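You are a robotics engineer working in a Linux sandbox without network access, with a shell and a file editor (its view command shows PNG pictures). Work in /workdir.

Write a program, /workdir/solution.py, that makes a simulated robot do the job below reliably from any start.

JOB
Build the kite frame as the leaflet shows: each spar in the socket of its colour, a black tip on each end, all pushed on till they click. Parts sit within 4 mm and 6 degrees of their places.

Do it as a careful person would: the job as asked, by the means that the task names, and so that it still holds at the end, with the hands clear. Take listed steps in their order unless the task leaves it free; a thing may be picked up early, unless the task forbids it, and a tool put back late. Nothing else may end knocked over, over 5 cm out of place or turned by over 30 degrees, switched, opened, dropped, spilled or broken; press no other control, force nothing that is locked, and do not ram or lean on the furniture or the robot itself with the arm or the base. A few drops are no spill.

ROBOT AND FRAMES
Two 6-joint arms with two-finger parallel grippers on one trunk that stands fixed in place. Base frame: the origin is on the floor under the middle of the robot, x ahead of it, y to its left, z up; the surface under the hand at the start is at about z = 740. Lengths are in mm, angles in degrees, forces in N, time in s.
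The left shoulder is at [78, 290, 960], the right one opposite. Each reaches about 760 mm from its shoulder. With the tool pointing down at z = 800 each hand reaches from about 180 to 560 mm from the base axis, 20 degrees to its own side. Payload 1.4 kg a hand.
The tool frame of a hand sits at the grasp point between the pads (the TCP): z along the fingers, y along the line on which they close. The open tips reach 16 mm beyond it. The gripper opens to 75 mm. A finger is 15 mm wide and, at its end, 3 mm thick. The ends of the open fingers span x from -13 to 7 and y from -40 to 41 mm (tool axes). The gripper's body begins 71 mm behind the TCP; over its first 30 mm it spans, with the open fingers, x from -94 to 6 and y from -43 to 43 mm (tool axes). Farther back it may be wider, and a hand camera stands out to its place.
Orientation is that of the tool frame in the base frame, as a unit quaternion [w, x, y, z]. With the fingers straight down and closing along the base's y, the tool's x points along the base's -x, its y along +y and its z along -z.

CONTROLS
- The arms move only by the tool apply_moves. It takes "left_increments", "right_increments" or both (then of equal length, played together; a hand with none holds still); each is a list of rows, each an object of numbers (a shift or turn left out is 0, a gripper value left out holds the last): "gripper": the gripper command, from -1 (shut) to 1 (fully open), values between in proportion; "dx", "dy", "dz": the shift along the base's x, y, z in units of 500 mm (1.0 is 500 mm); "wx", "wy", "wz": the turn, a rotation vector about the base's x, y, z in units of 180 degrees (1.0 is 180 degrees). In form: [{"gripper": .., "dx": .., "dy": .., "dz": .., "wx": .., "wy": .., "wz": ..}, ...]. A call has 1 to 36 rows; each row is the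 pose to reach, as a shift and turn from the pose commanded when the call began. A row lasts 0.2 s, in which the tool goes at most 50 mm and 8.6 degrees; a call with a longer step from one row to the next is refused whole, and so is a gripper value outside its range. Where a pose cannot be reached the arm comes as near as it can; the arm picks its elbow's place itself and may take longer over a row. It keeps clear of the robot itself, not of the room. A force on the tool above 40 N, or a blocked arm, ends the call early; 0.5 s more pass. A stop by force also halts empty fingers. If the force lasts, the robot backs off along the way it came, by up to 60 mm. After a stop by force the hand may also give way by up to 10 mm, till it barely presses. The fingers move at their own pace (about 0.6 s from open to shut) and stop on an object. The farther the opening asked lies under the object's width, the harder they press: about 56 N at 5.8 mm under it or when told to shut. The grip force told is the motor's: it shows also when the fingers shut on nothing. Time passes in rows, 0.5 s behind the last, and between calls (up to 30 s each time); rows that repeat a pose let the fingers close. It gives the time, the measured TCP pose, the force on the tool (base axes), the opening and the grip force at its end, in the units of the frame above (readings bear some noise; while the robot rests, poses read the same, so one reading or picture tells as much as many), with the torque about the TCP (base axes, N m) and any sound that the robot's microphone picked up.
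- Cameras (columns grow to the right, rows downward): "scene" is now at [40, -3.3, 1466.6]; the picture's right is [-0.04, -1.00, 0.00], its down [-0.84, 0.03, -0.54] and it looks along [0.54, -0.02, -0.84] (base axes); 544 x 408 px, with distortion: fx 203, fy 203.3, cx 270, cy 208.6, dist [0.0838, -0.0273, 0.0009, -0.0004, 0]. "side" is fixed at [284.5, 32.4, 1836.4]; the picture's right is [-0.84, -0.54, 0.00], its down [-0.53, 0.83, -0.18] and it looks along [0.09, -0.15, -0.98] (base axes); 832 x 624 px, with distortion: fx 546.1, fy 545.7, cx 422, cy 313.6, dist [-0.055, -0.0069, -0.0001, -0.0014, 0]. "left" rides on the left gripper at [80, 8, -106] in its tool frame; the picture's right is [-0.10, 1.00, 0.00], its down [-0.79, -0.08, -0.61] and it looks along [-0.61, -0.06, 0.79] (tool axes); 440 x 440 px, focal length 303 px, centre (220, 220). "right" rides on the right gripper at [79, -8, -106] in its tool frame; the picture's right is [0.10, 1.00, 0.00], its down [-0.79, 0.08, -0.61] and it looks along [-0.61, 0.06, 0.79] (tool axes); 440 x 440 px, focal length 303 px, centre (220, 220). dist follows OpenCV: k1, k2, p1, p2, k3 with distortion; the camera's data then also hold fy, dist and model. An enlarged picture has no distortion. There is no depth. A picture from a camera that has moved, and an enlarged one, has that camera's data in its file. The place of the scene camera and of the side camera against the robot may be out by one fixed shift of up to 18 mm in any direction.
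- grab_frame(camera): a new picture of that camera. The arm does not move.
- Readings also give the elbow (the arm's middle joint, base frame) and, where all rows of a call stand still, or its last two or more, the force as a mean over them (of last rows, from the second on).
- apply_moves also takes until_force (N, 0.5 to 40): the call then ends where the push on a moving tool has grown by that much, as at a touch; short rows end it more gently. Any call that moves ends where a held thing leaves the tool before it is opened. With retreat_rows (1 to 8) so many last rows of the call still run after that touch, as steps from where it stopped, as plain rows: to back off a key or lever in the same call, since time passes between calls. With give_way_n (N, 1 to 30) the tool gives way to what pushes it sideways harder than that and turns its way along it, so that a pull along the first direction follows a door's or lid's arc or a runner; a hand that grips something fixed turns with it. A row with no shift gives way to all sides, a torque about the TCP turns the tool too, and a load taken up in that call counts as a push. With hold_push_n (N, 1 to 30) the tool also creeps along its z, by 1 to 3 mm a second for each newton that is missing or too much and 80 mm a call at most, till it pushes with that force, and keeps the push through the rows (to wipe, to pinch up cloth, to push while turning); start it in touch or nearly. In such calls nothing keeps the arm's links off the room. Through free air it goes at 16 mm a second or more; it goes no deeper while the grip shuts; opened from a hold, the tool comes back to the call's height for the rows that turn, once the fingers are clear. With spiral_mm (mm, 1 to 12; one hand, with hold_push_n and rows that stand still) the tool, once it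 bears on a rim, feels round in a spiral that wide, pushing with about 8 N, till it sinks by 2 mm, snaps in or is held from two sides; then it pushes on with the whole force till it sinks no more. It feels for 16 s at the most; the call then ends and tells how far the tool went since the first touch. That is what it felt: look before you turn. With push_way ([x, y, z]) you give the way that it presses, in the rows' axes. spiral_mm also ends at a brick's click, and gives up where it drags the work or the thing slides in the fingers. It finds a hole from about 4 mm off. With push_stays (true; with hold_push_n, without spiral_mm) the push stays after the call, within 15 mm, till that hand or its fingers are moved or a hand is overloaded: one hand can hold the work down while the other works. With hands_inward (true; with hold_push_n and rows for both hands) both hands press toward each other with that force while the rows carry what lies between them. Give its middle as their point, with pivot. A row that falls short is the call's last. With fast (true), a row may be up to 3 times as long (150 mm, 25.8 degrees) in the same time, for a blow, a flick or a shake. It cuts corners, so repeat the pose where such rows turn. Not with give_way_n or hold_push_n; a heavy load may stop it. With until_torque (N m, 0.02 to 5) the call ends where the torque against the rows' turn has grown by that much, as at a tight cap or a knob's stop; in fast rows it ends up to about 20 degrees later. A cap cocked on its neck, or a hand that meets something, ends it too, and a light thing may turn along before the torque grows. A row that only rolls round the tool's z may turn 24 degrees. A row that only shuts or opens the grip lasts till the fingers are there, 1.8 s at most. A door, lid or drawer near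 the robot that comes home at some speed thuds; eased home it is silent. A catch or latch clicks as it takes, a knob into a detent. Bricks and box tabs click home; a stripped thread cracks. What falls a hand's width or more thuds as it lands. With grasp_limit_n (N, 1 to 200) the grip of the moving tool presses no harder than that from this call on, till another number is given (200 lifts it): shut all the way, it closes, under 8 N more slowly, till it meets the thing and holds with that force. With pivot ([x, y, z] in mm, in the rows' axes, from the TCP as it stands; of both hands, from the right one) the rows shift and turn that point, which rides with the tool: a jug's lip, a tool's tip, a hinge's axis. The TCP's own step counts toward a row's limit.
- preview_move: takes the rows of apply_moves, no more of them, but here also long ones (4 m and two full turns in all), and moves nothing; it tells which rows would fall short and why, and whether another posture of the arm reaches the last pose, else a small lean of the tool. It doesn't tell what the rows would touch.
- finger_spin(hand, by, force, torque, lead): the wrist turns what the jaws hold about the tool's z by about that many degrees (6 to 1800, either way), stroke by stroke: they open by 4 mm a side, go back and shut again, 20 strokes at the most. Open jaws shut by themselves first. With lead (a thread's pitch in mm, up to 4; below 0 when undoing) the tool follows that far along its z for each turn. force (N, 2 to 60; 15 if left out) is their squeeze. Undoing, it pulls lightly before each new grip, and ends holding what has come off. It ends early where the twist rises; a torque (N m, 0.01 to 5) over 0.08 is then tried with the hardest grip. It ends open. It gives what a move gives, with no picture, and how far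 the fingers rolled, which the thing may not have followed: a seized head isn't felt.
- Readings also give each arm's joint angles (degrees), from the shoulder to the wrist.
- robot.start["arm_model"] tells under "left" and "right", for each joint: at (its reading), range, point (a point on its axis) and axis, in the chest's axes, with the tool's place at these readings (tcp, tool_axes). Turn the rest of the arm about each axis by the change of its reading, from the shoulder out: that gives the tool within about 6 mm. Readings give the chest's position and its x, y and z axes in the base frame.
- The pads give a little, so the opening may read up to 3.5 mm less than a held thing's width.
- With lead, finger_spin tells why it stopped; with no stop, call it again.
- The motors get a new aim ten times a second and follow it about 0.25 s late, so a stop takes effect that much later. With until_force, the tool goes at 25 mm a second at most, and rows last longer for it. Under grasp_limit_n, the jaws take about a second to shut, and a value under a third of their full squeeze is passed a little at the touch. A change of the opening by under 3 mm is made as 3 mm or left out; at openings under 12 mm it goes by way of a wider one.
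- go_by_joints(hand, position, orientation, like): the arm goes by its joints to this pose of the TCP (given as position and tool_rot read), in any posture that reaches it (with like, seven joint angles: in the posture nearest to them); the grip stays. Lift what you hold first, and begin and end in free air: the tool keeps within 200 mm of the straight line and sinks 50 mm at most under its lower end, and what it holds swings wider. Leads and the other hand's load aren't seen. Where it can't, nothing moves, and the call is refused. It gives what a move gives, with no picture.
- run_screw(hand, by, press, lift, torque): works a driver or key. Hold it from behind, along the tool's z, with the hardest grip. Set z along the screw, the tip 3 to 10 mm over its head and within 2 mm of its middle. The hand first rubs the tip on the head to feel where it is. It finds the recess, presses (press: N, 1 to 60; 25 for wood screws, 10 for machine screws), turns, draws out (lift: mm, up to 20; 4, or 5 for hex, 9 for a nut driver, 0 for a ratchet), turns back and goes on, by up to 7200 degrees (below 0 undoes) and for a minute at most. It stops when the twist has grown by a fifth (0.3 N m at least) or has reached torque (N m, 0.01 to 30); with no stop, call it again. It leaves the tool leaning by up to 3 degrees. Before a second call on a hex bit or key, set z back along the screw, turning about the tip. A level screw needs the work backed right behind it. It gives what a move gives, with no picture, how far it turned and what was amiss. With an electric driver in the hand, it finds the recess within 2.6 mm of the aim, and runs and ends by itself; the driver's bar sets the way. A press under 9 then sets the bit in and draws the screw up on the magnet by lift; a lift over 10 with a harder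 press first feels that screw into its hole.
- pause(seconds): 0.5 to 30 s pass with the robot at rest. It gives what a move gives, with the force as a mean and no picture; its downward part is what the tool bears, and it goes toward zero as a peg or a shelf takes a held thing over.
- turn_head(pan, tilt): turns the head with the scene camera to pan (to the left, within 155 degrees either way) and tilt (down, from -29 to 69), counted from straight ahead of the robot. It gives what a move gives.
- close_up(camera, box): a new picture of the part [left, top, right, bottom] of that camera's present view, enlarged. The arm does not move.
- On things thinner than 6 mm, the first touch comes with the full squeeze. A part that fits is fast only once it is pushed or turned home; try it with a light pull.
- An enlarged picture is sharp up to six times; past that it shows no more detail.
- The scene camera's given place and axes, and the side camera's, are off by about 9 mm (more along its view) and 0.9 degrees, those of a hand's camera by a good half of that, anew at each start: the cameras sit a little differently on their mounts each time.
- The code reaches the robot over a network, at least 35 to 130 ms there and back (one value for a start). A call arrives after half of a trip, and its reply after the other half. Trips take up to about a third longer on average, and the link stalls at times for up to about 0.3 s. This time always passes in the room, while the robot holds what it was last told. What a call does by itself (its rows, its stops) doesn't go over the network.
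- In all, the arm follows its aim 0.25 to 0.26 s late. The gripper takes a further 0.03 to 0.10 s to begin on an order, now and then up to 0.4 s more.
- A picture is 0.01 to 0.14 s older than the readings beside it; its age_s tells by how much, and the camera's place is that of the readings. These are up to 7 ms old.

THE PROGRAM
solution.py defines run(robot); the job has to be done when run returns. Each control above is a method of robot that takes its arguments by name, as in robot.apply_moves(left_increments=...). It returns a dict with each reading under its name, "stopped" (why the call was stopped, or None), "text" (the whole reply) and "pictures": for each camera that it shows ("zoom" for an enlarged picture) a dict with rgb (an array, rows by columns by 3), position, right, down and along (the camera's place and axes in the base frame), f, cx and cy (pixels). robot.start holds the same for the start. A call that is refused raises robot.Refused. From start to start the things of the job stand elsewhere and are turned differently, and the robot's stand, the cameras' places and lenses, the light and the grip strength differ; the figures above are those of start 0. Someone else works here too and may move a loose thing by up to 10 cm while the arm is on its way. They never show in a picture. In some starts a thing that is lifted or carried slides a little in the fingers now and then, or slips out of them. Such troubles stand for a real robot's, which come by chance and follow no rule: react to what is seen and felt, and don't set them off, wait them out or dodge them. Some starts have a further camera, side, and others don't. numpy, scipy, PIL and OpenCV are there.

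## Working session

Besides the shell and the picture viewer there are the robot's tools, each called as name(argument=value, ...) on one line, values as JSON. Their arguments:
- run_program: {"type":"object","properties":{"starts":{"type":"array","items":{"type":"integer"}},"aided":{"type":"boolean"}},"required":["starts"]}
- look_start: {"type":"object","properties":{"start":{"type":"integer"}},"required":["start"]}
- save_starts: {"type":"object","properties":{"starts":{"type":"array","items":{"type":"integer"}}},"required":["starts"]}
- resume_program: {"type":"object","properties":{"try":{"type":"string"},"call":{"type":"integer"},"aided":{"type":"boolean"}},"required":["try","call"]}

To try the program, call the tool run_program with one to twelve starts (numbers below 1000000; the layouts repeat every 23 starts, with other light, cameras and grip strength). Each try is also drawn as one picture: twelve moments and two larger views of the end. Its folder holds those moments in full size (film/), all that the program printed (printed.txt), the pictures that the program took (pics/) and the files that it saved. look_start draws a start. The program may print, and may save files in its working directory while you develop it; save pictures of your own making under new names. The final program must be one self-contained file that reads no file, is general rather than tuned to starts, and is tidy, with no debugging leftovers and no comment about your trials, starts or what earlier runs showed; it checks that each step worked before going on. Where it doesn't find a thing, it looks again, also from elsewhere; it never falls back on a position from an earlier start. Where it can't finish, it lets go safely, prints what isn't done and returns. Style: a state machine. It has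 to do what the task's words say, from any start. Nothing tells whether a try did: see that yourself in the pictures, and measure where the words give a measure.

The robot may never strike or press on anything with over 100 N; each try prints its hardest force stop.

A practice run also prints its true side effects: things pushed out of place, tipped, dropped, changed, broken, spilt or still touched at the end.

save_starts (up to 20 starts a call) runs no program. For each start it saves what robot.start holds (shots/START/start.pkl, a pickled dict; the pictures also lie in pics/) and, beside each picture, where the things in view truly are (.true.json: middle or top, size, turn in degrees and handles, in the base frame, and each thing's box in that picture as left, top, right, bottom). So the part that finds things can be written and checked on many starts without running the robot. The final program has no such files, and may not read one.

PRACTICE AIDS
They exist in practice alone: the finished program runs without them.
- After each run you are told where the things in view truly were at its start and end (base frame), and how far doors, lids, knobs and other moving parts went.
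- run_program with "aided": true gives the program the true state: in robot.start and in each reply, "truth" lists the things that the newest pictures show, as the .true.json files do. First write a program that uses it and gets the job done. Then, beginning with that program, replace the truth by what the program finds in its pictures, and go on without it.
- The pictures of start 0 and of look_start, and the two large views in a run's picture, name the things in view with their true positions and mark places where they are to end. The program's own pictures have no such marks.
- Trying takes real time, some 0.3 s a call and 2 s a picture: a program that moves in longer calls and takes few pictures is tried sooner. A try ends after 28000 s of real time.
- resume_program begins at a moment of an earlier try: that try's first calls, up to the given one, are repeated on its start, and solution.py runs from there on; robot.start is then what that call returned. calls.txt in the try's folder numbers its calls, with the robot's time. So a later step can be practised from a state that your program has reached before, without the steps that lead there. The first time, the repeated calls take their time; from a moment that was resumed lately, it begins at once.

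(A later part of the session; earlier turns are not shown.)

```bash
cd /workdir; python3 -c "
from PIL import Image
ims=[Image.open(f'shots/{s}/pics/000_scene.png') for s in range(1,13)]
print([i.size for i in ims])
W,H=544,408
m=Image.new('RGB',(W*3,H*4))
for k,i in enumerate(ims): m.paste(i.resize((W,H)),((k%3)*W,(k//3)*H))
m.save('pics/m_scene.png')
import json
for s in range(23):
    print(s,open(f'shots/{s}/pics/000_scene.json').read())
for s in range(23):
    print(s,Image.open(f'shots/{s}/pics/000_side.png').size,open(f'shots/{s}/pics/000_side.json').read())
for s in range(6):
    print(s,Image.open(f'shots/{s}/pics/000_left.png').size,open(f'shots/{s}/pics/000_left.json').read())
"
cat > solution.py <<'E'
import numpy as np
from PIL import Image
def run(robot):
    print(robot.start.keys())
    for name,box in (('leaf',[120,20,330,310]),('leafa',[120,130,260,300]),('leafb',[190,20,330,200]),('cross',[290,310,350,370]),('rack',[335,175,455,300]),('tips',[450,165,510,225])):
        r=robot.close_up(camera='side',box=box)
        Image.fromarray(r['pictures']['zoom']['rgb']).save(f'z_{name}.png')
        print(r['text'], {k:v for k,v in r['pictures']['zoom'].items() if k!='rgb'}, r['pictures']['zoom']['rgb'].shape)
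    for name,box in (('sleaf',[235,82,340,185]),('sleafa',[238,95,290,150]),('sleafb',[285,82,340,140]),('sleafc',[238,130,290,185]),('sleafd',[285,125,340,180]),('srack',[280,175,340,230])):
        r=robot.close_up(camera='scene',box=box)
        Image.fromarray(r['pictures']['zoom']['rgb']).save(f'z_{name}.png')
        print(r['text'], {k:v for k,v in r['pictures']['zoom'].items() if k!='rgb'}, r['pictures']['zoom']['rgb'].shape)
E
```

```text
[(544, 408), (544, 408), (544, 408), (544, 408), (544, 408), (544, 408), (544, 408), (544, 408), (544, 408), (544, 408), (544, 408), (544, 408)]
0 {"position": [40.0, -3.3, 1466.6], "right": [-0.0389, -0.9992, 0.0], "down": [-0.8424, 0.0328, -0.5379], "along": [0.5375, -0.0209, -0.843], "f": 203.0, "cx": 270.0, "cy": 208.6, "fy": 203.3, "dist": [0.0838, -0.0273, 0.0009, -0.0004, 0], "model": "radial", "age_s": 0.042}
1 {"position": [646.9, 50.7, 1851.3], "right": [0.0472, 0.9989, 0.0], "down": [0.9717, -0.0459, -0.2316], "along": [-0.2314, 0.0109, -0.9728], "f": 399.3, "cx": 270.0, "cy": 208.6, "fy": 400.0, "dist": [0.0838, -0.0273, 0.0009, -0.0004, 0], "model": "radial", "age_s": 0.111}
2 {"position": [258.9, 49.3, 1824.2], "right": [-0.5209, -0.8536, 0.0], "down": [-0.8331, 0.5084, -0.218], "along": [0.1861, -0.1135, -0.976], "f": 440.0, "cx": 270.0, "cy": 208.6, "fy": 440.7, "dist": [0.0838, -0.0273, 0.0009, -0.0004, 0], "model": "radial", "age_s": 0.097}
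3 {"position": [244.1, -37.9, 1790.9], "right": [0.1314, -0.9913, 0.0], "down": [-0.9601, -0.1273, -0.2489], "along": [0.2468, 0.0327, -0.9685], "f": 433.8, "cx": 270.0, "cy": 208.6, "fy": 434.5, "dist": [0.0838, -0.0273, 0.0009, -0.0004, 0], "model": "radial", "age_s": 0.094}
4 {"position": [130.8, 85.1, 2033.1], "right": [0.0116, -0.9999, 0.0], "down": [-0.9379, -0.0108, -0.3467], "along": [0.3467, 0.004, -0.938], "f": 547.3, "cx": 270.0, "cy": 208.6, "fy": 548.2, "dist": [0.0838, -0.0273, 0.0009, -0.0004, 0], "model": "radial", "age_s": 0.048}
5 {"position": [218.9, -36.2, 1780.0], "right": [-0.0467, -0.9989, 0.0], "down": [-0.9669, 0.0452, -0.2511], "along": [0.2508, -0.0117, -0.968], "f": 404.4, "cx": 270.0, "cy": 208.6, "fy": 405.0, "dist": [0.0838, -0.0273, 0.0009, -0.0004, 0], "model": "radial", "age_s": 0.094}
6 {"position": [377.1, 6.6, 1831.5], "right": [-0.8015, -0.598, 0.0], "down": [-0.5912, 0.7924, -0.1504], "along": [0.09, -0.1206, -0.9886], "f": 388.7, "cx": 270.0, "cy": 208.6, "fy": 389.3, "dist": [0.0838, -0.0273, 0.0009, -0.0004, 0], "model": "radial", "age_s": 0.122}
7 {"position": [141.0, 126.5, 2162.7], "right": [-0.3779, -0.9259, 0.0], "down": [-0.8926, 0.3643, -0.2656], "along": [0.2459, -0.1004, -0.9641], "f": 547.3, "cx": 270.0, "cy": 208.6, "fy": 548.2, "dist": [0.0838, -0.0273, 0.0009, -0.0004, 0], "model": "radial", "age_s": 0.102}
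8 {"position": [52.4, 629.1, 1505.8], "right": [-0.8044, -0.594, 0.0], "down": [-0.4149, 0.5619, -0.7156], "along": [0.4251, -0.5757, -0.6985], "f": 406.5, "cx": 270.0, "cy": 208.6, "fy": 407.1, "dist": [0.0838, -0.0273, 0.0009, -0.0004, 0], "model": "radial", "age_s": 0.104}
9 {"position": [276.4, -93.4, 1848.0], "right": [0.5725, -0.8199, 0.0], "down": [-0.7763, -0.542, -0.3219], "along": [0.2639, 0.1843, -0.9468], "f": 406.7, "cx": 270.0, "cy": 208.6, "fy": 407.4, "dist": [0.0838, -0.0273, 0.0009, -0.0004, 0], "model": "radial", "age_s": 0.085}
10 {"position": [163.9, 238.1, 2137.4], "right": [-0.7692, -0.639, 0.0], "down": [-0.6099, 0.7341, -0.2986], "along": [0.1908, -0.2297, -0.9544], "f": 547.3, "cx": 270.0, "cy": 208.6, "fy": 548.2, "dist": [0.0838, -0.0273, 0.0009, -0.0004, 0], "model": "radial", "age_s": 0.101}
11 {"position": [167.4, -194.1, 1791.1], "right": [0.6191, -0.7853, 0.0], "down": [-0.7402, -0.5836, -0.334], "along": [0.2623, 0.2068, -0.9426], "f": 405.4, "cx": 270.0, "cy": 208.6, "fy": 406.1, "dist": [0.0838, -0.0273, 0.0009, -0.0004, 0], "model": "radial", "age_s": 0.101}
12 {"position": [38.5, -14.6, 1466.3], "right": [-0.171, -0.9853, 0.0], "down": [-0.8323, 0.1445, -0.5352], "along": [0.5273, -0.0915, -0.8447], "f": 238.5, "cx": 270.0, "cy": 208.6, "fy": 238.8, "dist": [0.0838, -0.0273, 0.0009, -0.0004, 0], "model": "radial", "age_s": 0.037}
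13 {"position": [218.3, 110.2, 1774.2], "right": [-0.5482, -0.8364, 0.0], "down": [-0.7907, 0.5182, -0.3261], "along": [0.2727, -0.1787, -0.9453], "f": 436.4, "cx": 270.0, "cy": 208.6, "fy": 437.0, "dist": [0.0838, -0.0273, 0.0009, -0.0004, 0], "model": "radial", "age_s": 0.134}
14 {"position": [279.4, 289.1, 1755.2], "right": [-0.6684, -0.7438, 0.0], "down": [-0.7184, 0.6456, -0.259], "along": [0.1926, -0.1731, -0.9659], "f": 360.5, "cx": 270.0, "cy": 208.6, "fy": 361.1, "dist": [0.0838, -0.0273, 0.0009, -0.0004, 0], "model": "radial", "age_s": 0.046}
15 {"position": [158.1, -46.2, 1816.8], "right": [0.3018, -0.9534, 0.0], "down": [-0.9077, -0.2873, -0.3058], "along": [0.2916, 0.0923, -0.9521], "f": 398.9, "cx": 270.0, "cy": 208.6, "fy": 399.5, "dist": [0.0838, -0.0273, 0.0009, -0.0004, 0], "model": "radial", "age_s": 0.075}
16 {"position": [137.0, -173.2, 2117.8], "right": [0.6156, -0.7881, 0.0], "down": [-0.7507, -0.5864, -0.3041], "along": [0.2396, 0.1872, -0.9526], "f": 489.7, "cx": 270.0, "cy": 208.6, "fy": 490.5, "dist": [0.0838, -0.0273, 0.0009, -0.0004, 0], "model": "radial", "age_s": 0.107}
17 {"position": [233.1, 176.7, 1738.3], "right": [-0.781, -0.6245, 0.0], "down": [-0.5995, 0.7496, -0.2804], "along": [0.1751, -0.219, -0.9599], "f": 384.4, "cx": 270.0, "cy": 208.6, "fy": 385.0, "dist": [0.0838, -0.0273, 0.0009, -0.0004, 0], "model": "radial", "age_s": 0.028}
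18 {"position": [407.1, -7.9, 1849.5], "right": [0.3866, -0.9223, 0.0], "down": [-0.9056, -0.3796, -0.1893], "along": [0.1746, 0.0732, -0.9819], "f": 406.0, "cx": 270.0, "cy": 208.6, "fy": 406.6, "dist": [0.0838, -0.0273, 0.0009, -0.0004, 0], "model": "radial", "age_s": 0.097}
19 {"position": [331.5, 36.4, 1815.9], "right": [-0.0834, -0.9965, 0.0], "down": [-0.9782, 0.0819, -0.1909], "along": [0.1902, -0.0159, -0.9816], "f": 421.8, "cx": 270.0, "cy": 208.6, "fy": 422.5, "dist": [0.0838, -0.0273, 0.0009, -0.0004, 0], "model": "radial", "age_s": 0.098}
20 {"position": [578.7, 175.0, 1876.6], "right": [-0.5104, 0.8599, 0.0], "down": [0.8499, 0.5044, -0.1525], "along": [-0.1311, -0.0778, -0.9883], "f": 405.8, "cx": 270.0, "cy": 208.6, "fy": 406.5, "dist": [0.0838, -0.0273, 0.0009, -0.0004, 0], "model": "radial", "age_s": 0.123}
21 {"position": [293.1, 112.1, 1860.6], "right": [-0.5755, -0.8178, 0.0], "down": [-0.8029, 0.565, -0.1898], "along": [0.1552, -0.1092, -0.9818], "f": 426.2, "cx": 270.0, "cy": 208.6, "fy": 426.9, "dist": [0.0838, -0.0273, 0.0009, -0.0004, 0], "model": "radial", "age_s": 0.044}
22 {"position": [176.0, -505.2, 1654.6], "right": [0.7958, -0.6055, 0.0], "down": [-0.4796, -0.6303, -0.6105], "along": [0.3697, 0.4859, -0.792], "f": 445.8, "cx": 270.0, "cy": 208.6, "fy": 446.5, "dist": [0.0838, -0.0273, 0.0009, -0.0004, 0], "model": "radial", "age_s": 0.034}
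0 (832, 624) {"position": [284.5, 32.4, 1836.4], "right": [-0.8427, -0.5383, 0.0], "down": [-0.5299, 0.8296, -0.176], "along": [0.0947, -0.1483, -0.9844], "f": 546.1, "cx": 422.0, "cy": 313.6, "fy": 545.7, "dist": [-0.055, -0.0069, -0.0001, -0.0014, 0], "model": "radial", "age_s": 0.048}
1 (832, 624) {"position": [73.8, 664.7, 1485.7], "right": [-0.8974, -0.4411, 0.0], "down": [-0.2982, 0.6066, -0.737], "along": [0.3251, -0.6614, -0.6759], "f": 657.4, "cx": 422.0, "cy": 313.6, "fy": 657.0, "dist": [-0.055, -0.0069, -0.0001, -0.0014, 0], "model": "radial", "age_s": 0.106}
2 (832, 624) {"position": [711.6, -180.5, 2164.2], "right": [0.3978, 0.9175, 0.0], "down": [0.9056, -0.3927, -0.1602], "along": [-0.147, 0.0637, -0.9871], "f": 794.7, "cx": 422.0, "cy": 313.6, "fy": 794.2, "dist": [-0.055, -0.0069, -0.0001, -0.0014, 0], "model": "radial", "age_s": 0.074}
3 (832, 624) {"position": [730.5, -316.6, 2118.8], "right": [0.7881, 0.6156, 0.0], "down": [0.5868, -0.7513, -0.3019], "along": [-0.1859, 0.2379, -0.9533], "f": 794.7, "cx": 422.0, "cy": 313.6, "fy": 794.2, "dist": [-0.055, -0.0069, -0.0001, -0.0014, 0], "model": "radial", "age_s": 0.11}
4 (832, 624) {"position": [797.6, -41.4, 1705.0], "right": [0.3715, 0.9284, 0.0], "down": [0.8571, -0.343, -0.3845], "along": [-0.357, 0.1428, -0.9231], "f": 705.8, "cx": 422.0, "cy": 313.6, "fy": 705.3, "dist": [-0.055, -0.0069, -0.0001, -0.0014, 0], "model": "radial", "age_s": 0.025}
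5 (832, 624) {"position": [781.6, -48.2, 2117.7], "right": [0.0833, 0.9965, 0.0], "down": [0.959, -0.0801, -0.2717], "along": [-0.2707, 0.0226, -0.9624], "f": 794.7, "cx": 422.0, "cy": 313.6, "fy": 794.2, "dist": [-0.055, -0.0069, -0.0001, -0.0014, 0], "model": "radial", "age_s": 0.094}
6 (832, 624) {"position": [1033.9, 433.9, 1503.8], "right": [-0.7085, 0.7057, 0.0], "down": [0.4864, 0.4884, -0.7245], "along": [-0.5113, -0.5134, -0.6892], "f": 673.7, "cx": 422.0, "cy": 313.6, "fy": 673.3, "dist": [-0.055, -0.0069, -0.0001, -0.0014, 0], "model": "radial", "age_s": 0.102}
7 (832, 624) {"position": [977.0, 7.7, 2129.8], "right": [-0.0126, 0.9999, 0.0], "down": [0.9374, 0.0119, -0.3481], "along": [-0.3481, -0.0044, -0.9374], "f": 794.7, "cx": 422.0, "cy": 313.6, "fy": 794.2, "dist": [-0.055, -0.0069, -0.0001, -0.0014, 0], "model": "radial", "age_s": 0.086}
8 (832, 624) {"position": [366.9, 137.7, 1822.8], "right": [-0.8904, -0.4551, 0.0], "down": [-0.4525, 0.8854, -0.1064], "along": [0.0484, -0.0948, -0.9943], "f": 597.5, "cx": 422.0, "cy": 313.6, "fy": 597.1, "dist": [-0.055, -0.0069, -0.0001, -0.0014, 0], "model": "radial", "age_s": 0.076}
9 (832, 624) {"position": [783.8, 294.5, 2183.3], "right": [-0.7178, 0.6963, 0.0], "down": [0.6592, 0.6795, -0.3222], "along": [-0.2244, -0.2313, -0.9467], "f": 794.7, "cx": 422.0, "cy": 313.6, "fy": 794.2, "dist": [-0.055, -0.0069, -0.0001, -0.0014, 0], "model": "radial", "age_s": 0.097}
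10 (832, 624) {"position": [602.9, -241.2, 1803.4], "right": [0.6482, 0.7614, 0.0], "down": [0.7326, -0.6237, -0.2724], "along": [-0.2074, 0.1766, -0.9622], "f": 646.5, "cx": 422.0, "cy": 313.6, "fy": 646.1, "dist": [-0.055, -0.0069, -0.0001, -0.0014, 0], "model": "radial", "age_s": 0.09}
11 (832, 624) {"position": [21.8, 290.7, 2113.0], "right": [-0.5761, -0.8174, 0.0], "down": [-0.7571, 0.5336, -0.377], "along": [0.3081, -0.2172, -0.9262], "f": 794.7, "cx": 422.0, "cy": 313.6, "fy": 794.2, "dist": [-0.055, -0.0069, -0.0001, -0.0014, 0], "model": "radial", "age_s": 0.07}
12 (832, 624) {"position": [496.5, 78.9, 1811.1], "right": [-0.9969, -0.0786, 0.0], "down": [-0.0771, 0.9769, -0.1992], "along": [0.0157, -0.1986, -0.98], "f": 540.4, "cx": 422.0, "cy": 313.6, "fy": 540.0, "dist": [-0.055, -0.0069, -0.0001, -0.0014, 0], "model": "radial", "age_s": 0.051}
13 (832, 624) {"position": [864.0, -46.8, 2109.3], "right": [0.0998, 0.995, 0.0], "down": [0.9451, -0.0947, -0.3128], "along": [-0.3113, 0.0312, -0.9498], "f": 794.7, "cx": 422.0, "cy": 313.6, "fy": 794.2, "dist": [-0.055, -0.0069, -0.0001, -0.0014, 0], "model": "radial", "age_s": 0.119}
14 (832, 624) {"position": [787.0, -30.5, 1755.8], "right": [0.3667, 0.9304, 0.0], "down": [0.8819, -0.3476, -0.3186], "along": [-0.2964, 0.1168, -0.9479], "f": 666.7, "cx": 422.0, "cy": 313.6, "fy": 666.3, "dist": [-0.055, -0.0069, -0.0001, -0.0014, 0], "model": "radial", "age_s": 0.039}
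15 (832, 624) {"position": [722.4, -293.5, 1817.2], "right": [0.6665, 0.7455, 0.0], "down": [0.7004, -0.6262, -0.3426], "along": [-0.2554, 0.2284, -0.9395], "f": 646.0, "cx": 422.0, "cy": 313.6, "fy": 645.6, "dist": [-0.055, -0.0069, -0.0001, -0.0014, 0], "model": "radial", "age_s": 0.121}
16 (832, 624) {"position": [774.2, -52.1, 1787.1], "right": [0.4067, 0.9136, 0.0], "down": [0.8523, -0.3794, -0.3601], "along": [-0.329, 0.1465, -0.9329], "f": 645.0, "cx": 422.0, "cy": 313.6, "fy": 644.6, "dist": [-0.055, -0.0069, -0.0001, -0.0014, 0], "model": "radial", "age_s": 0.116}
17 (832, 624) {"position": [807.6, -114.8, 1739.7], "right": [0.1403, 0.9901, 0.0], "down": [0.9069, -0.1285, -0.4012], "along": [-0.3972, 0.0563, -0.916], "f": 746.3, "cx": 422.0, "cy": 313.6, "fy": 745.8, "dist": [-0.055, -0.0069, -0.0001, -0.0014, 0], "model": "radial", "age_s": 0.033}
18 (832, 624) {"position": [470.0, 698.4, 1532.6], "right": [-0.9803, -0.1976, 0.0], "down": [-0.1422, 0.7053, -0.6946], "along": [0.1372, -0.6809, -0.7194], "f": 629.7, "cx": 422.0, "cy": 313.6, "fy": 629.3, "dist": [-0.055, -0.0069, -0.0001, -0.0014, 0], "model": "radial", "age_s": 0.108}
19 (832, 624) {"position": [827.8, 292.5, 2122.5], "right": [-0.3868, 0.9222, 0.0], "down": [0.8811, 0.3696, -0.2952], "along": [-0.2722, -0.1142, -0.9554], "f": 766.1, "cx": 422.0, "cy": 313.6, "fy": 765.6, "dist": [-0.055, -0.0069, -0.0001, -0.0014, 0], "model": "radial", "age_s": 0.104}
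20 (832, 624) {"position": [246.6, -447.8, 1697.5], "right": [0.8929, -0.4503, 0.0], "down": [-0.3616, -0.7169, -0.596], "along": [0.2684, 0.5322, -0.803], "f": 628.6, "cx": 422.0, "cy": 313.6, "fy": 628.2, "dist": [-0.055, -0.0069, -0.0001, -0.0014, 0], "model": "radial", "age_s": 0.123}
21 (832, 624) {"position": [943.4, -152.0, 2147.8], "right": [0.3912, 0.9203, 0.0], "down": [0.853, -0.3626, -0.3753], "along": [-0.3454, 0.1468, -0.9269], "f": 794.7, "cx": 422.0, "cy": 313.6, "fy": 794.2, "dist": [-0.055, -0.0069, -0.0001, -0.0014, 0], "model": "radial", "age_s": 0.024}
22 (832, 624) {"position": [230.4, 169.1, 1799.0], "right": [-0.5437, -0.8393, 0.0], "down": [-0.801, 0.5189, -0.2986], "along": [0.2506, -0.1623, -0.9544], "f": 539.7, "cx": 422.0, "cy": 313.6, "fy": 539.3, "dist": [-0.055, -0.0069, -0.0001, -0.0014, 0], "model": "radial", "age_s": 0.027}
0 (440, 440) {"position": [221.1, 153.6, 1068.6], "right": [0.1016, 0.9948, -0.0109], "down": [0.785, -0.0734, 0.6151], "along": [0.6111, -0.0711, -0.7883], "f": 302.7, "cx": 220.0, "cy": 220.0, "age_s": 0.035}
1 (440, 440) {"position": [242.2, 235.2, 1119.2], "right": [0.0997, 0.995, -0.0036], "down": [0.7823, -0.0761, 0.6184], "along": [0.6149, -0.0645, -0.7859], "f": 302.7, "cx": 220.0, "cy": 220.0, "age_s": 0.039}
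2 (440, 440) {"position": [189.1, 464.1, 1067.5], "right": [0.0938, 0.9956, 0.0073], "down": [0.7888, -0.0788, 0.6096], "along": [0.6075, -0.0513, -0.7926], "f": 302.7, "cx": 220.0, "cy": 220.0, "age_s": 0.035}
3 (440, 440) {"position": [240.6, 238.6, 1067.8], "right": [0.0976, 0.9952, -0.011], "down": [0.7869, -0.0703, 0.6131], "along": [0.6093, -0.0685, -0.79], "f": 302.7, "cx": 220.0, "cy": 220.0, "age_s": 0.024}
4 (440, 440) {"position": [291.7, 206.7, 1068.0], "right": [0.0972, 0.9952, 0.0098], "down": [0.7816, -0.0824, 0.6184], "along": [0.6162, -0.0525, -0.7858], "f": 302.7, "cx": 220.0, "cy": 220.0, "age_s": 0.024}
5 (440, 440) {"position": [238.1, 104.0, 1069.5], "right": [0.1012, 0.9949, -0.009], "down": [0.7863, -0.0744, 0.6134], "along": [0.6096, -0.0692, -0.7897], "f": 302.7, "cx": 220.0, "cy": 220.0, "age_s": 0.088}
```

View /workdir/pics/m_scene.png

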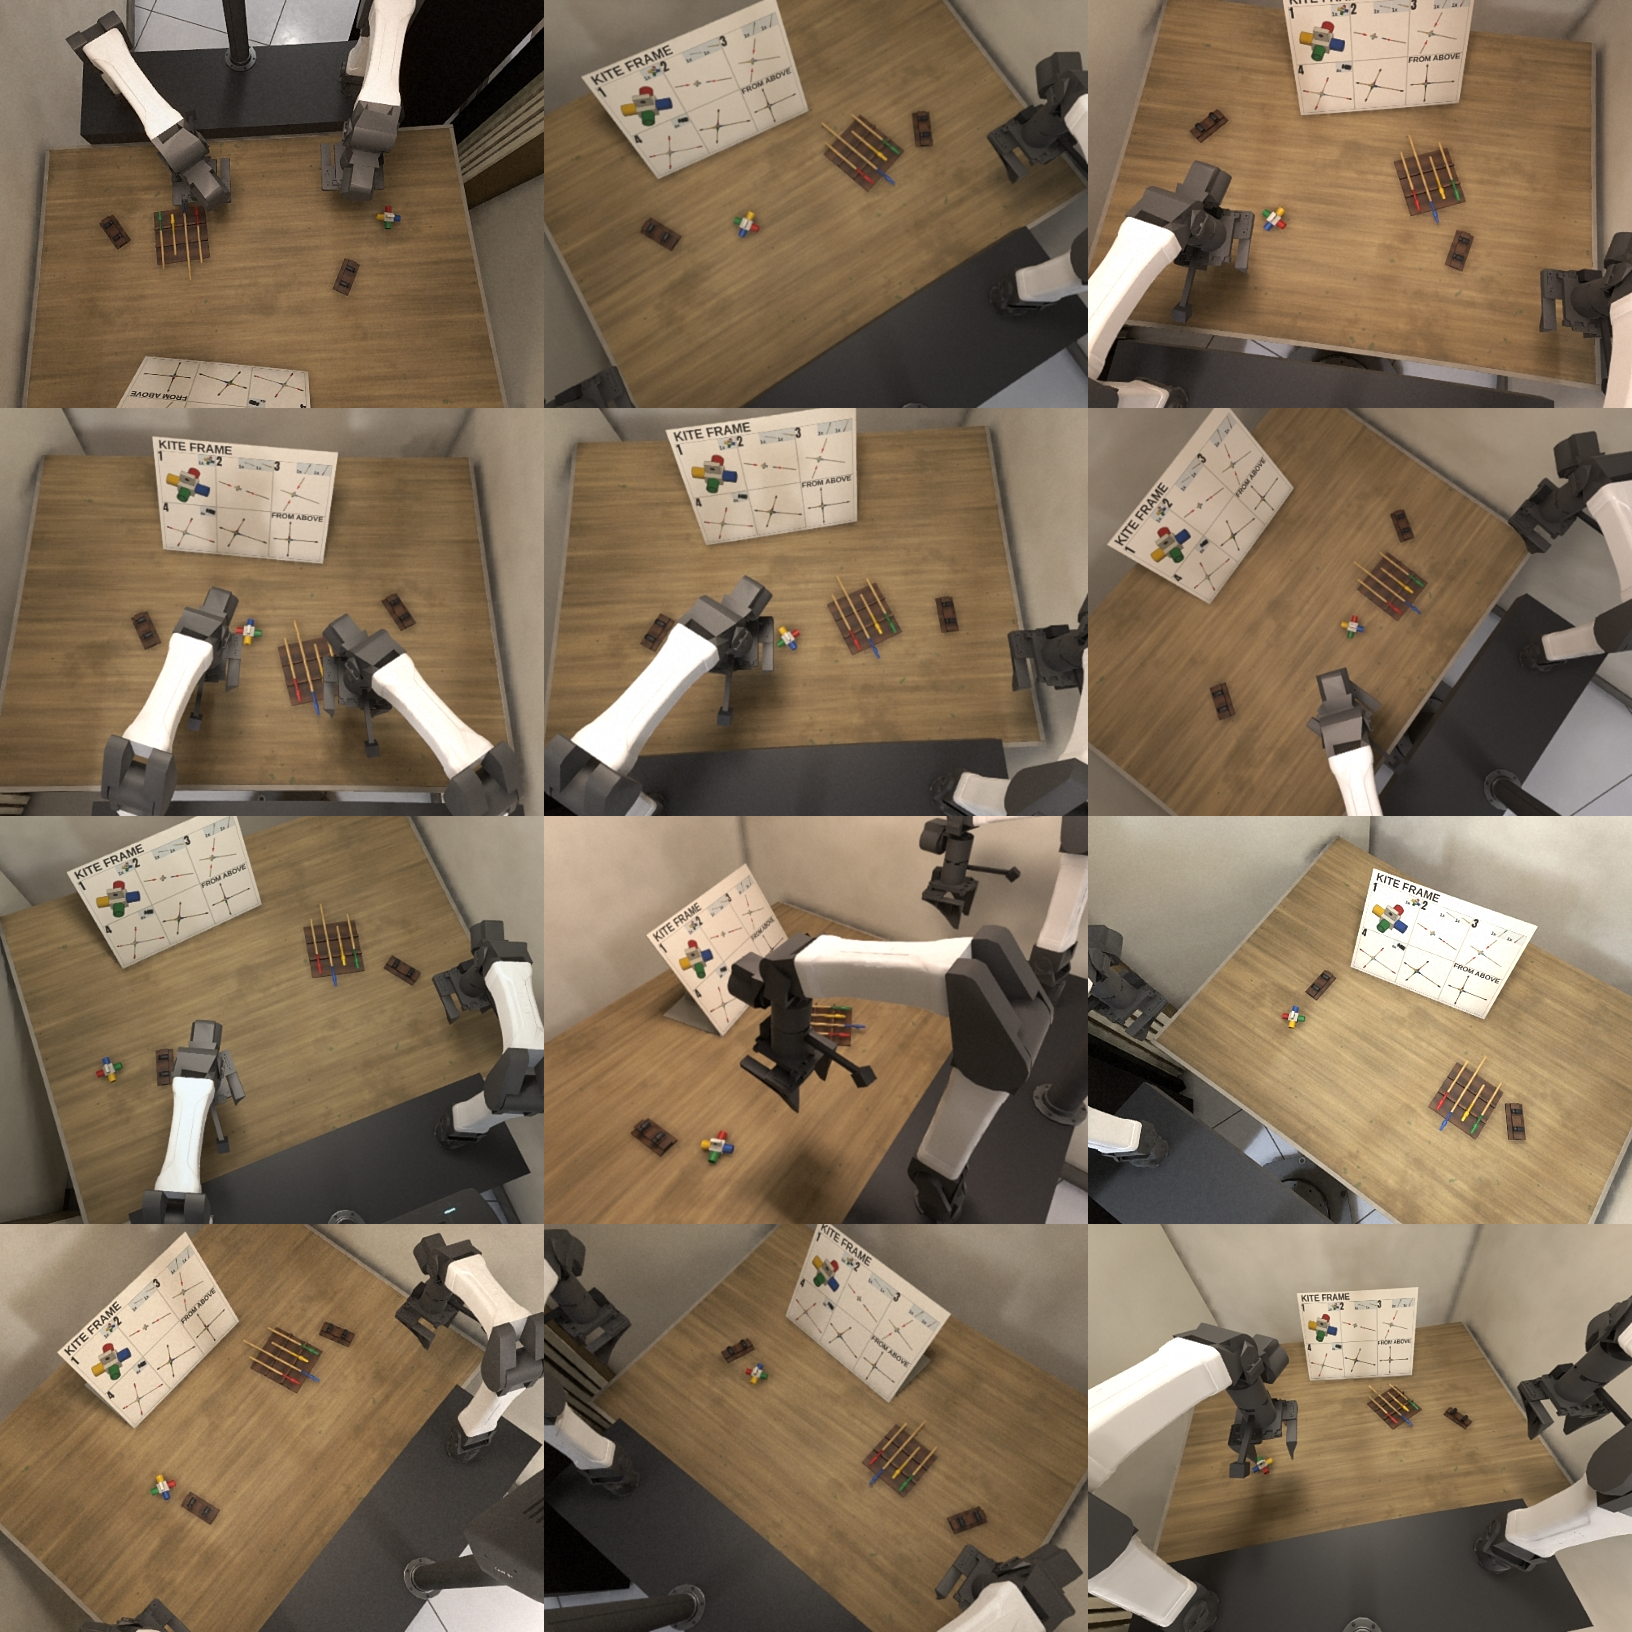

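run_program(starts=[0], aided=true)

```text
start 0: the program ran to its end; ended at 5 s after 12 calls; force stops 0; side effects: none; picture: runs/003_start0/film.png
truly, at the start (base frame, mm): centre cross middle [531.0, 52.0, 757.0], turned 156.0 degrees; yellow spar middle [510.0, -218.0, 759.0], turned -123.0 degrees; spar tip middle [385.0, 340.0, 761.0], turned 12.0 degrees; blue spar middle [536.0, -194.0, 759.0], turned -123.0 degrees; spar tip middle [405.0, -394.0, 761.0], turned 22.0 degrees; red spar middle [554.0, -166.0, 759.0], turned -123.0 degrees; spar tip middle [428.0, 350.0, 761.0], turned 12.0 degrees; green spar middle [499.0, -252.0, 759.0], turned -123.0 degrees; spar tip middle [445.0, -378.0, 761.0], turned 22.0 degrees; tip board middle [406.0, 344.0, 748.0], turned -77.0 degrees; tip board middle [425.0, -387.0, 748.0], turned -68.0 degrees
truly, at the end (base frame, mm): centre cross middle [531.0, 52.0, 757.0], turned 156.0 degrees; yellow spar middle [510.0, -218.0, 759.0], turned -123.0 degrees; spar tip middle [385.0, 340.0, 761.0], turned 12.0 degrees; blue spar middle [536.0, -194.0, 759.0], turned -123.0 degrees; spar tip middle [405.0, -394.0, 761.0], turned 22.0 degrees; red spar middle [554.0, -166.0, 759.0], turned -123.0 degrees; spar tip middle [428.0, 350.0, 761.0], turned 12.0 degrees; green spar middle [499.0, -252.0, 759.0], turned -123.0 degrees; spar tip middle [445.0, -378.0, 761.0], turned 22.0 degrees; tip board middle [406.0, 344.0, 748.0], turned -77.0 degrees; tip board middle [425.0, -387.0, 748.0], turned -68.0 degrees
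99,  0.8296, -0.176 ]), 'along': array([ 0.0947, -0.1483, -0.9844]), 'f': 5679.7, 'cx': 1479.0, 'cy': 37.8, 'age_s': 0.051} (627, 832, 3)
4.99 times; it has an f, cx and cy of its own {'position': array([ 284.5,   32.4, 1836.4]), 'right': array([-0.8427, -0.5383,  0.    ]), 'down': array([-0.5299,  0.8296, -0.176 ]), 'along': array([ 0.0947, -0.1483, -0.9844]), 'f': 2724.2, 'cx': 550.9, 'cy': 695.0, 'age_s': 0.053} (627, 832, 3)
10.33 times; it has an f, cx and cy of its own {'position': array([ 284.5,   32.4, 1836.4]), 'right': array([-0.8427, -0.5383,  0.    ]), 'down': array([-0.5299,  0.8296, -0.176 ]), 'along': array([ 0.0947, -0.1483, -0.9844]), 'f': 5639.1, 'cx': -186.7, 'cy': 1544.6, 'age_s': 0.038} (627, 832, 3)
4.10 times; it has an f, cx and cy of its own {'position': array([  40. ,   -3.3, 1466.6]), 'right': array([-0.0385, -0.9993,  0.    ]), 'down': array([-0.8424,  0.0325, -0.5379]), 'along': array([ 0.5375, -0.0207, -0.843 ]), 'f': 832.1, 'cx': 201.3, 'cy': 505.1, 'age_s': 0.044} (410, 544, 3)
7.72 times; it has an f, cx and cy of its own {'position': array([  40. ,   -3.3, 1466.6]), 'right': array([-0.0385, -0.9993,  0.    ]), 'down': array([-0.8424,  0.0325, -0.5379]), 'along': array([ 0.5375, -0.0207, -0.843 ]), 'f': 1567.4, 'cx': 317.7, 'cy': 857.5, 'age_s': 0.033} (410, 544, 3)
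7.33 times; it has an f, cx and cy of its own {'position': array([  40. ,   -3.3, 1466.6]), 'right': array([-0.0385, -0.9993,  0.    ]), 'down': array([-0.8424,  0.0325, -0.5379]), 'along': array([ 0.5375, -0.0207, -0.843 ]), 'f': 1488.6, 'cx': -34.3, 'cy': 903.7, 'age_s': 0.052} (410, 544, 3)
7.56 times; it has an f, cx and cy of its own {'position': array([  40. ,   -3.3, 1466.6]), 'right': array([-0.0385, -0.9993,  0.    ]), 'down': array([-0.8424,  0.0325, -0.5379]), 'along': array([ 0.5375, -0.0207, -0.843 ]), 'f': 1534.9, 'cx': 317.0, 'cy': 587.0, 'age_s': 0.045} (410, 544, 3)
7.56 times; it has an f, cx and cy of its own {'position': array([  40. ,   -3.3, 1466.6]), 'right': array([-0.0385, -0.9993,  0.    ]), 'down': array([-0.8424,  0.0325, -0.5379]), 'along': array([ 0.5375, -0.0207, -0.843 ]), 'f': 1534.9, 'cx': -46.2, 'cy': 623.4, 'age_s': 0.051} (410, 544, 3)
7.47 times; it has an f, cx and cy of its own {'position': array([  40. ,   -3.3, 1466.6]), 'right': array([-0.0385, -0.9993,  0.    ]), 'down': array([-0.8424,  0.0325, -0.5379]), 'along': array([ 0.5375, -0.0207, -0.843 ]), 'f': 1517.0, 'cx': -24.8, 'cy': 250.2, 'age_s': 0.046} (410, 544, 3)
```

```bash
cd /workdir; ls runs/003_start0 runs/003_start0/*/; cat runs/003_start0/calls.txt; head -c 600 runs/003_start0/printed.txt; python3 -c "
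from PIL import Image
import glob
d='runs/003_start0/'
import os
def f(n): return Image.open(glob.glob(d+'**/z_'+n+'.png',recursive=True)[0])
m=Image.new('RGB',(1664,1254))
for k,n in enumerate(['leafa','leafb','cross','tips']): m.paste(f(n),((k%2)*832,(k//2)*627))
m.save('pics/a.png')
m=Image.new('RGB',(1664,1254))
for k,n in enumerate(['sleafa','sleafb','sleafc','sleafd']): m.paste(f(n),((k%2)*544,(k//2)*410))
m.paste(f('rack').crop((150,0,700,627)),(1088,0))
m.save('pics/b.png')
"
```

```text
runs/003_start0:
calls.txt
film
film.png
pics
printed.txt
solution.py
z_cross.png
z_leaf.png
z_leafa.png
z_leafb.png
z_rack.png
z_sleaf.png
z_sleafa.png
z_sleafb.png
z_sleafc.png
z_sleafd.png
z_srack.png
z_tips.png

runs/003_start0/film/:
00_0s.png
01_0s.png
02_0s.png
03_5s.png
04_5s.png
05_5s.png
06_5s.png
07_5s.png
08_5s.png
09_5s.png
10_5s.png
11_5s.png

runs/003_start0/pics/:
000_left.json
000_left.png
000_right.json
000_right.png
000_scene.json
000_scene.png
000_side.json
000_side.png
001_zoom.json
001_zoom.png
002_zoom.json
002_zoom.png
003_zoom.json
003_zoom.png
004_zoom.json
004_zoom.png
005_zoom.json
005_zoom.png
006_zoom.json
006_zoom.png
007_zoom.json
007_zoom.png
008_zoom.json
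008_zoom.png
009_zoom.json
009_zoom.png
010_zoom.json
010_zoom.png
011_zoom.json
011_zoom.png
012_zoom.json
012_zoom.png
1 0.1 s close_up
2 0.6 s close_up
3 1.2 s close_up
4 1.7 s close_up
5 2.3 s close_up
6 2.9 s close_up
7 3.5 s close_up
8 3.8 s close_up
9 4.1 s close_up
10 4.5 s close_up
11 4.8 s close_up
12 5.2 s close_up
dict_keys(['stopped', 'text', 'time', 'left_position', 'left_tool_rot', 'left_ft_force', 'left_wrist_torque', 'left_gripper_width', 'left_grasp_force', 'left_joint angles', 'left_elbow', 'right_position', 'right_tool_rot', 'right_ft_force', 'right_wrist_torque', 'right_gripper_width', 'right_grasp_force', 'right_joint angles', 'right_elbow', 'chest position', 'chest axes', 'head pan, tilt', 'truth', 'pictures', 'arm_model'])
2.08 times; it has an f, cx and cy of its own {'position': array([ 284.5,   32.4, 1836.4]), 'right': array([-0.8427, -0.5383,  0.    ]), 'down': array([-0.5299,  0.8296, -
```

View /workdir/pics/a.png

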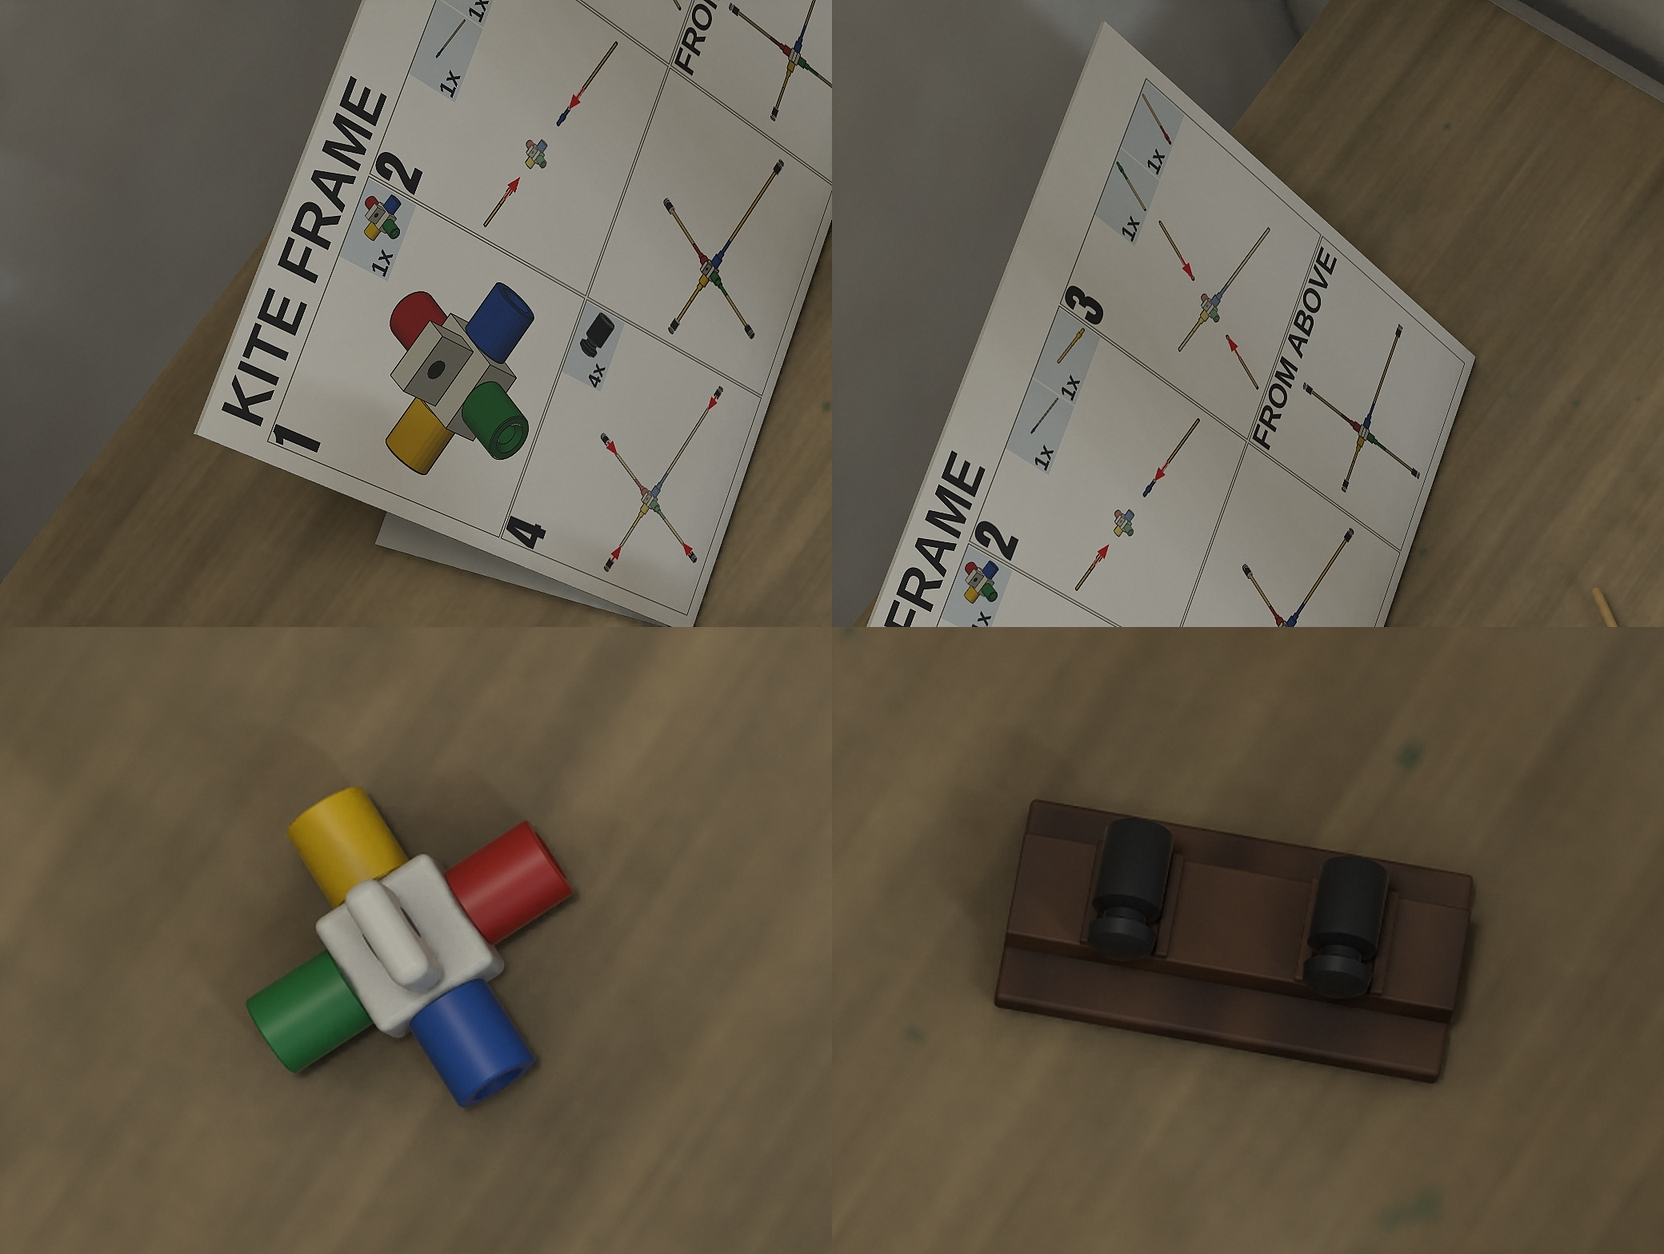

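View /workdir/pics/b.png

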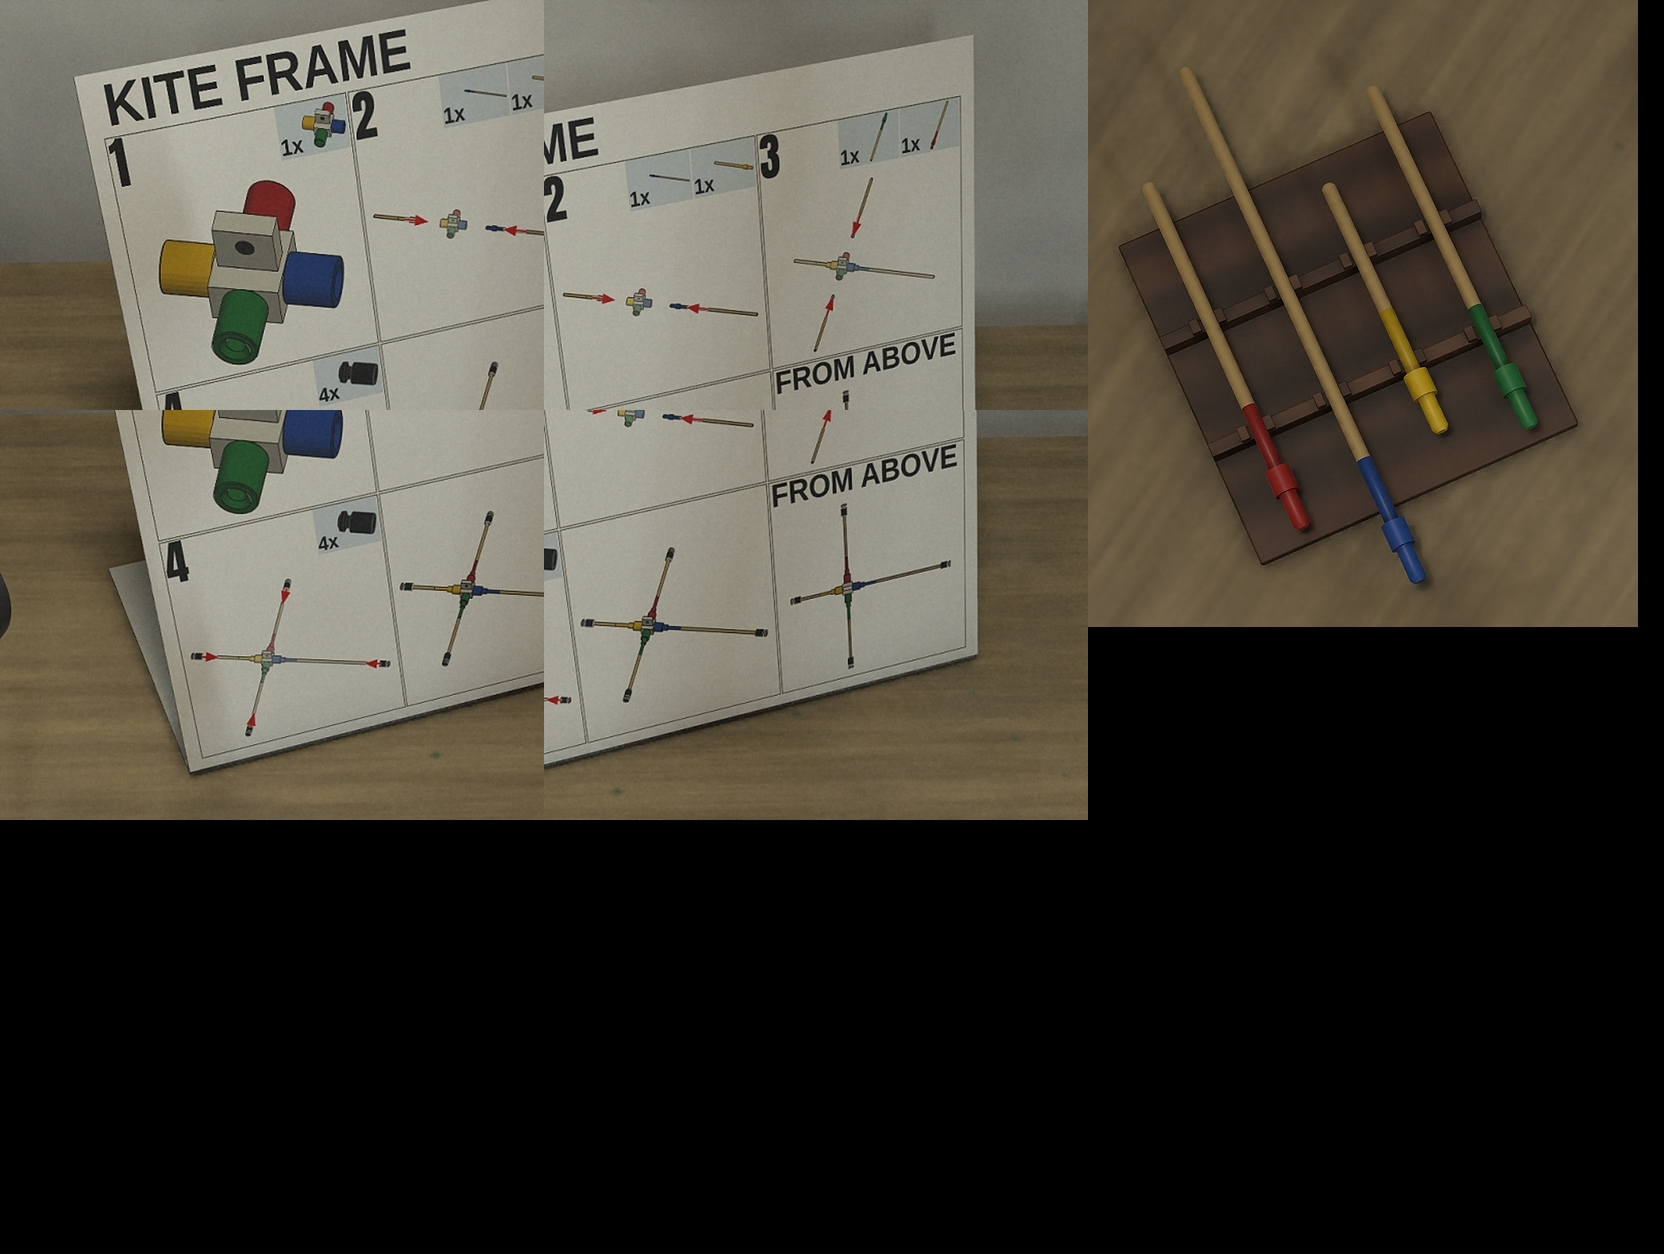

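```bash
mkdir -p /workdir/dev; cd /workdir; cat > dev/base0.py <<'E'
import numpy as np, time, pickle
from PIL import Image
from scipy.spatial.transform import Rotation as Rot
def qR(q): return Rot.from_quat([q[1],q[2],q[3],q[0]]).as_matrix()
def rv(v): return Rot.from_rotvec(v).as_matrix()
def logR(R): return Rot.from_matrix(R).as_rotvec()
DOWN=np.diag([-1.,1,-1])
def Rz(a): return rv([0,0,np.radians(a)])
def Ry(a): return rv([0,np.radians(a),0])
def Rx(a): return rv([np.radians(a),0,0])
class Bot:
    def __init__(s,robot):
        s.r=robot; s.last=robot.start; s.log=[]
    def pose(s,h): return np.array(s.last[h+'_position']),qR(s.last[h+'_tool_rot'])
    def call(s,name,**k):
        t=time.time()
        r=getattr(s.r,name)(**k)
        if 'left_position' in r: s.last=r
        s.log.append((name,k,{a:b for a,b in r.items() if a!='pictures'},list(r.get('pictures',{}))))
        return r
    def rows(s,d,w,g=None,n=None,hold=0,v=35,wv=7):
        n=n or max(1,int(np.ceil(max(np.linalg.norm(d)/v,np.degrees(np.linalg.norm(w))/wv))))
        out=[]
        for i in list(range(1,n+1))+[n]*hold:
            f=i/n
            row=dict(zip(('dx','dy','dz'),map(float,np.array(d)*f/500)))
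            row.update(zip(('wx','wy','wz'),map(float,np.array(w)*f/np.pi)))
            if g is not None: row['gripper']=g
            out.append(row)
        return out
    def rel(s,h,d,w=(0,0,0),g=None,n=None,hold=0,**k):
        return s.call('apply_moves',**{h+'_increments':s.rows(d,w,g,n,hold)},**k)
    def goto(s,h,p,R,g=None,it=1):
        for _ in range(it):
            p0,R0=s.pose(h)
            r=s.rel(h,np.array(p)-p0,logR(R@R0.T),g,hold=1)
            p1,R1=s.pose(h)
            print(h,'goto err',np.round(p1-p,1),np.round(np.degrees(logR(R1@R.T)),1),'F',r[h+'_ft_force'],r['stopped'])
        return r
    def zoom(s,cam,P,half,name):
        c=s.call('grab_frame',camera=cam)['pictures'][cam]
        d=np.array(P)-c['position']
        u=c['cx']+c['f']*d@c['right']/(d@c['along']); v=c['cy']+c['f']*d@c['down']/(d@c['along'])
        z=s.call('close_up',camera=cam,box=[int(u-half),int(v-half),int(u+half),int(v+half)])
        Image.fromarray(z['pictures']['zoom']['rgb']).save(name+'.png')
        Image.fromarray(c['rgb']).save(name+'_full.png')
        return z
    def save(s): pickle.dump(s.log,open('log.pkl','wb'))
E
cat dev/base0.py > solution.py; cat >> solution.py <<'E'
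def run(robot):
    b=Bot(robot)
    t=time.time()
    r=b.goto('left',[440,150,850],DOWN)
    print(time.time()-t, r['text'], r.keys(), r['pictures'].keys(), r['truth'])
    b.goto('left',[440,150,850],DOWN,it=3)
    # small steps
    for ax in range(3):
        for st in [1]*6+[-1]*10+[1]*4:
            p0,R0=b.pose('left')
            d=np.zeros(3); d[ax]=st
            r=b.rel('left',d)
            p1,R1=b.pose('left')
            print(ax,st,np.round(p1-p0,1),np.round(np.degrees(logR(R1@R0.T)),2),r['left_ft_force'],r['left_joint angles'],r['time'])
    print(robot.preview_move(left_increments=[dict(dx=0.3),dict(dx=0.5)]))
    b.save()
E
```

```text
(no output)
```

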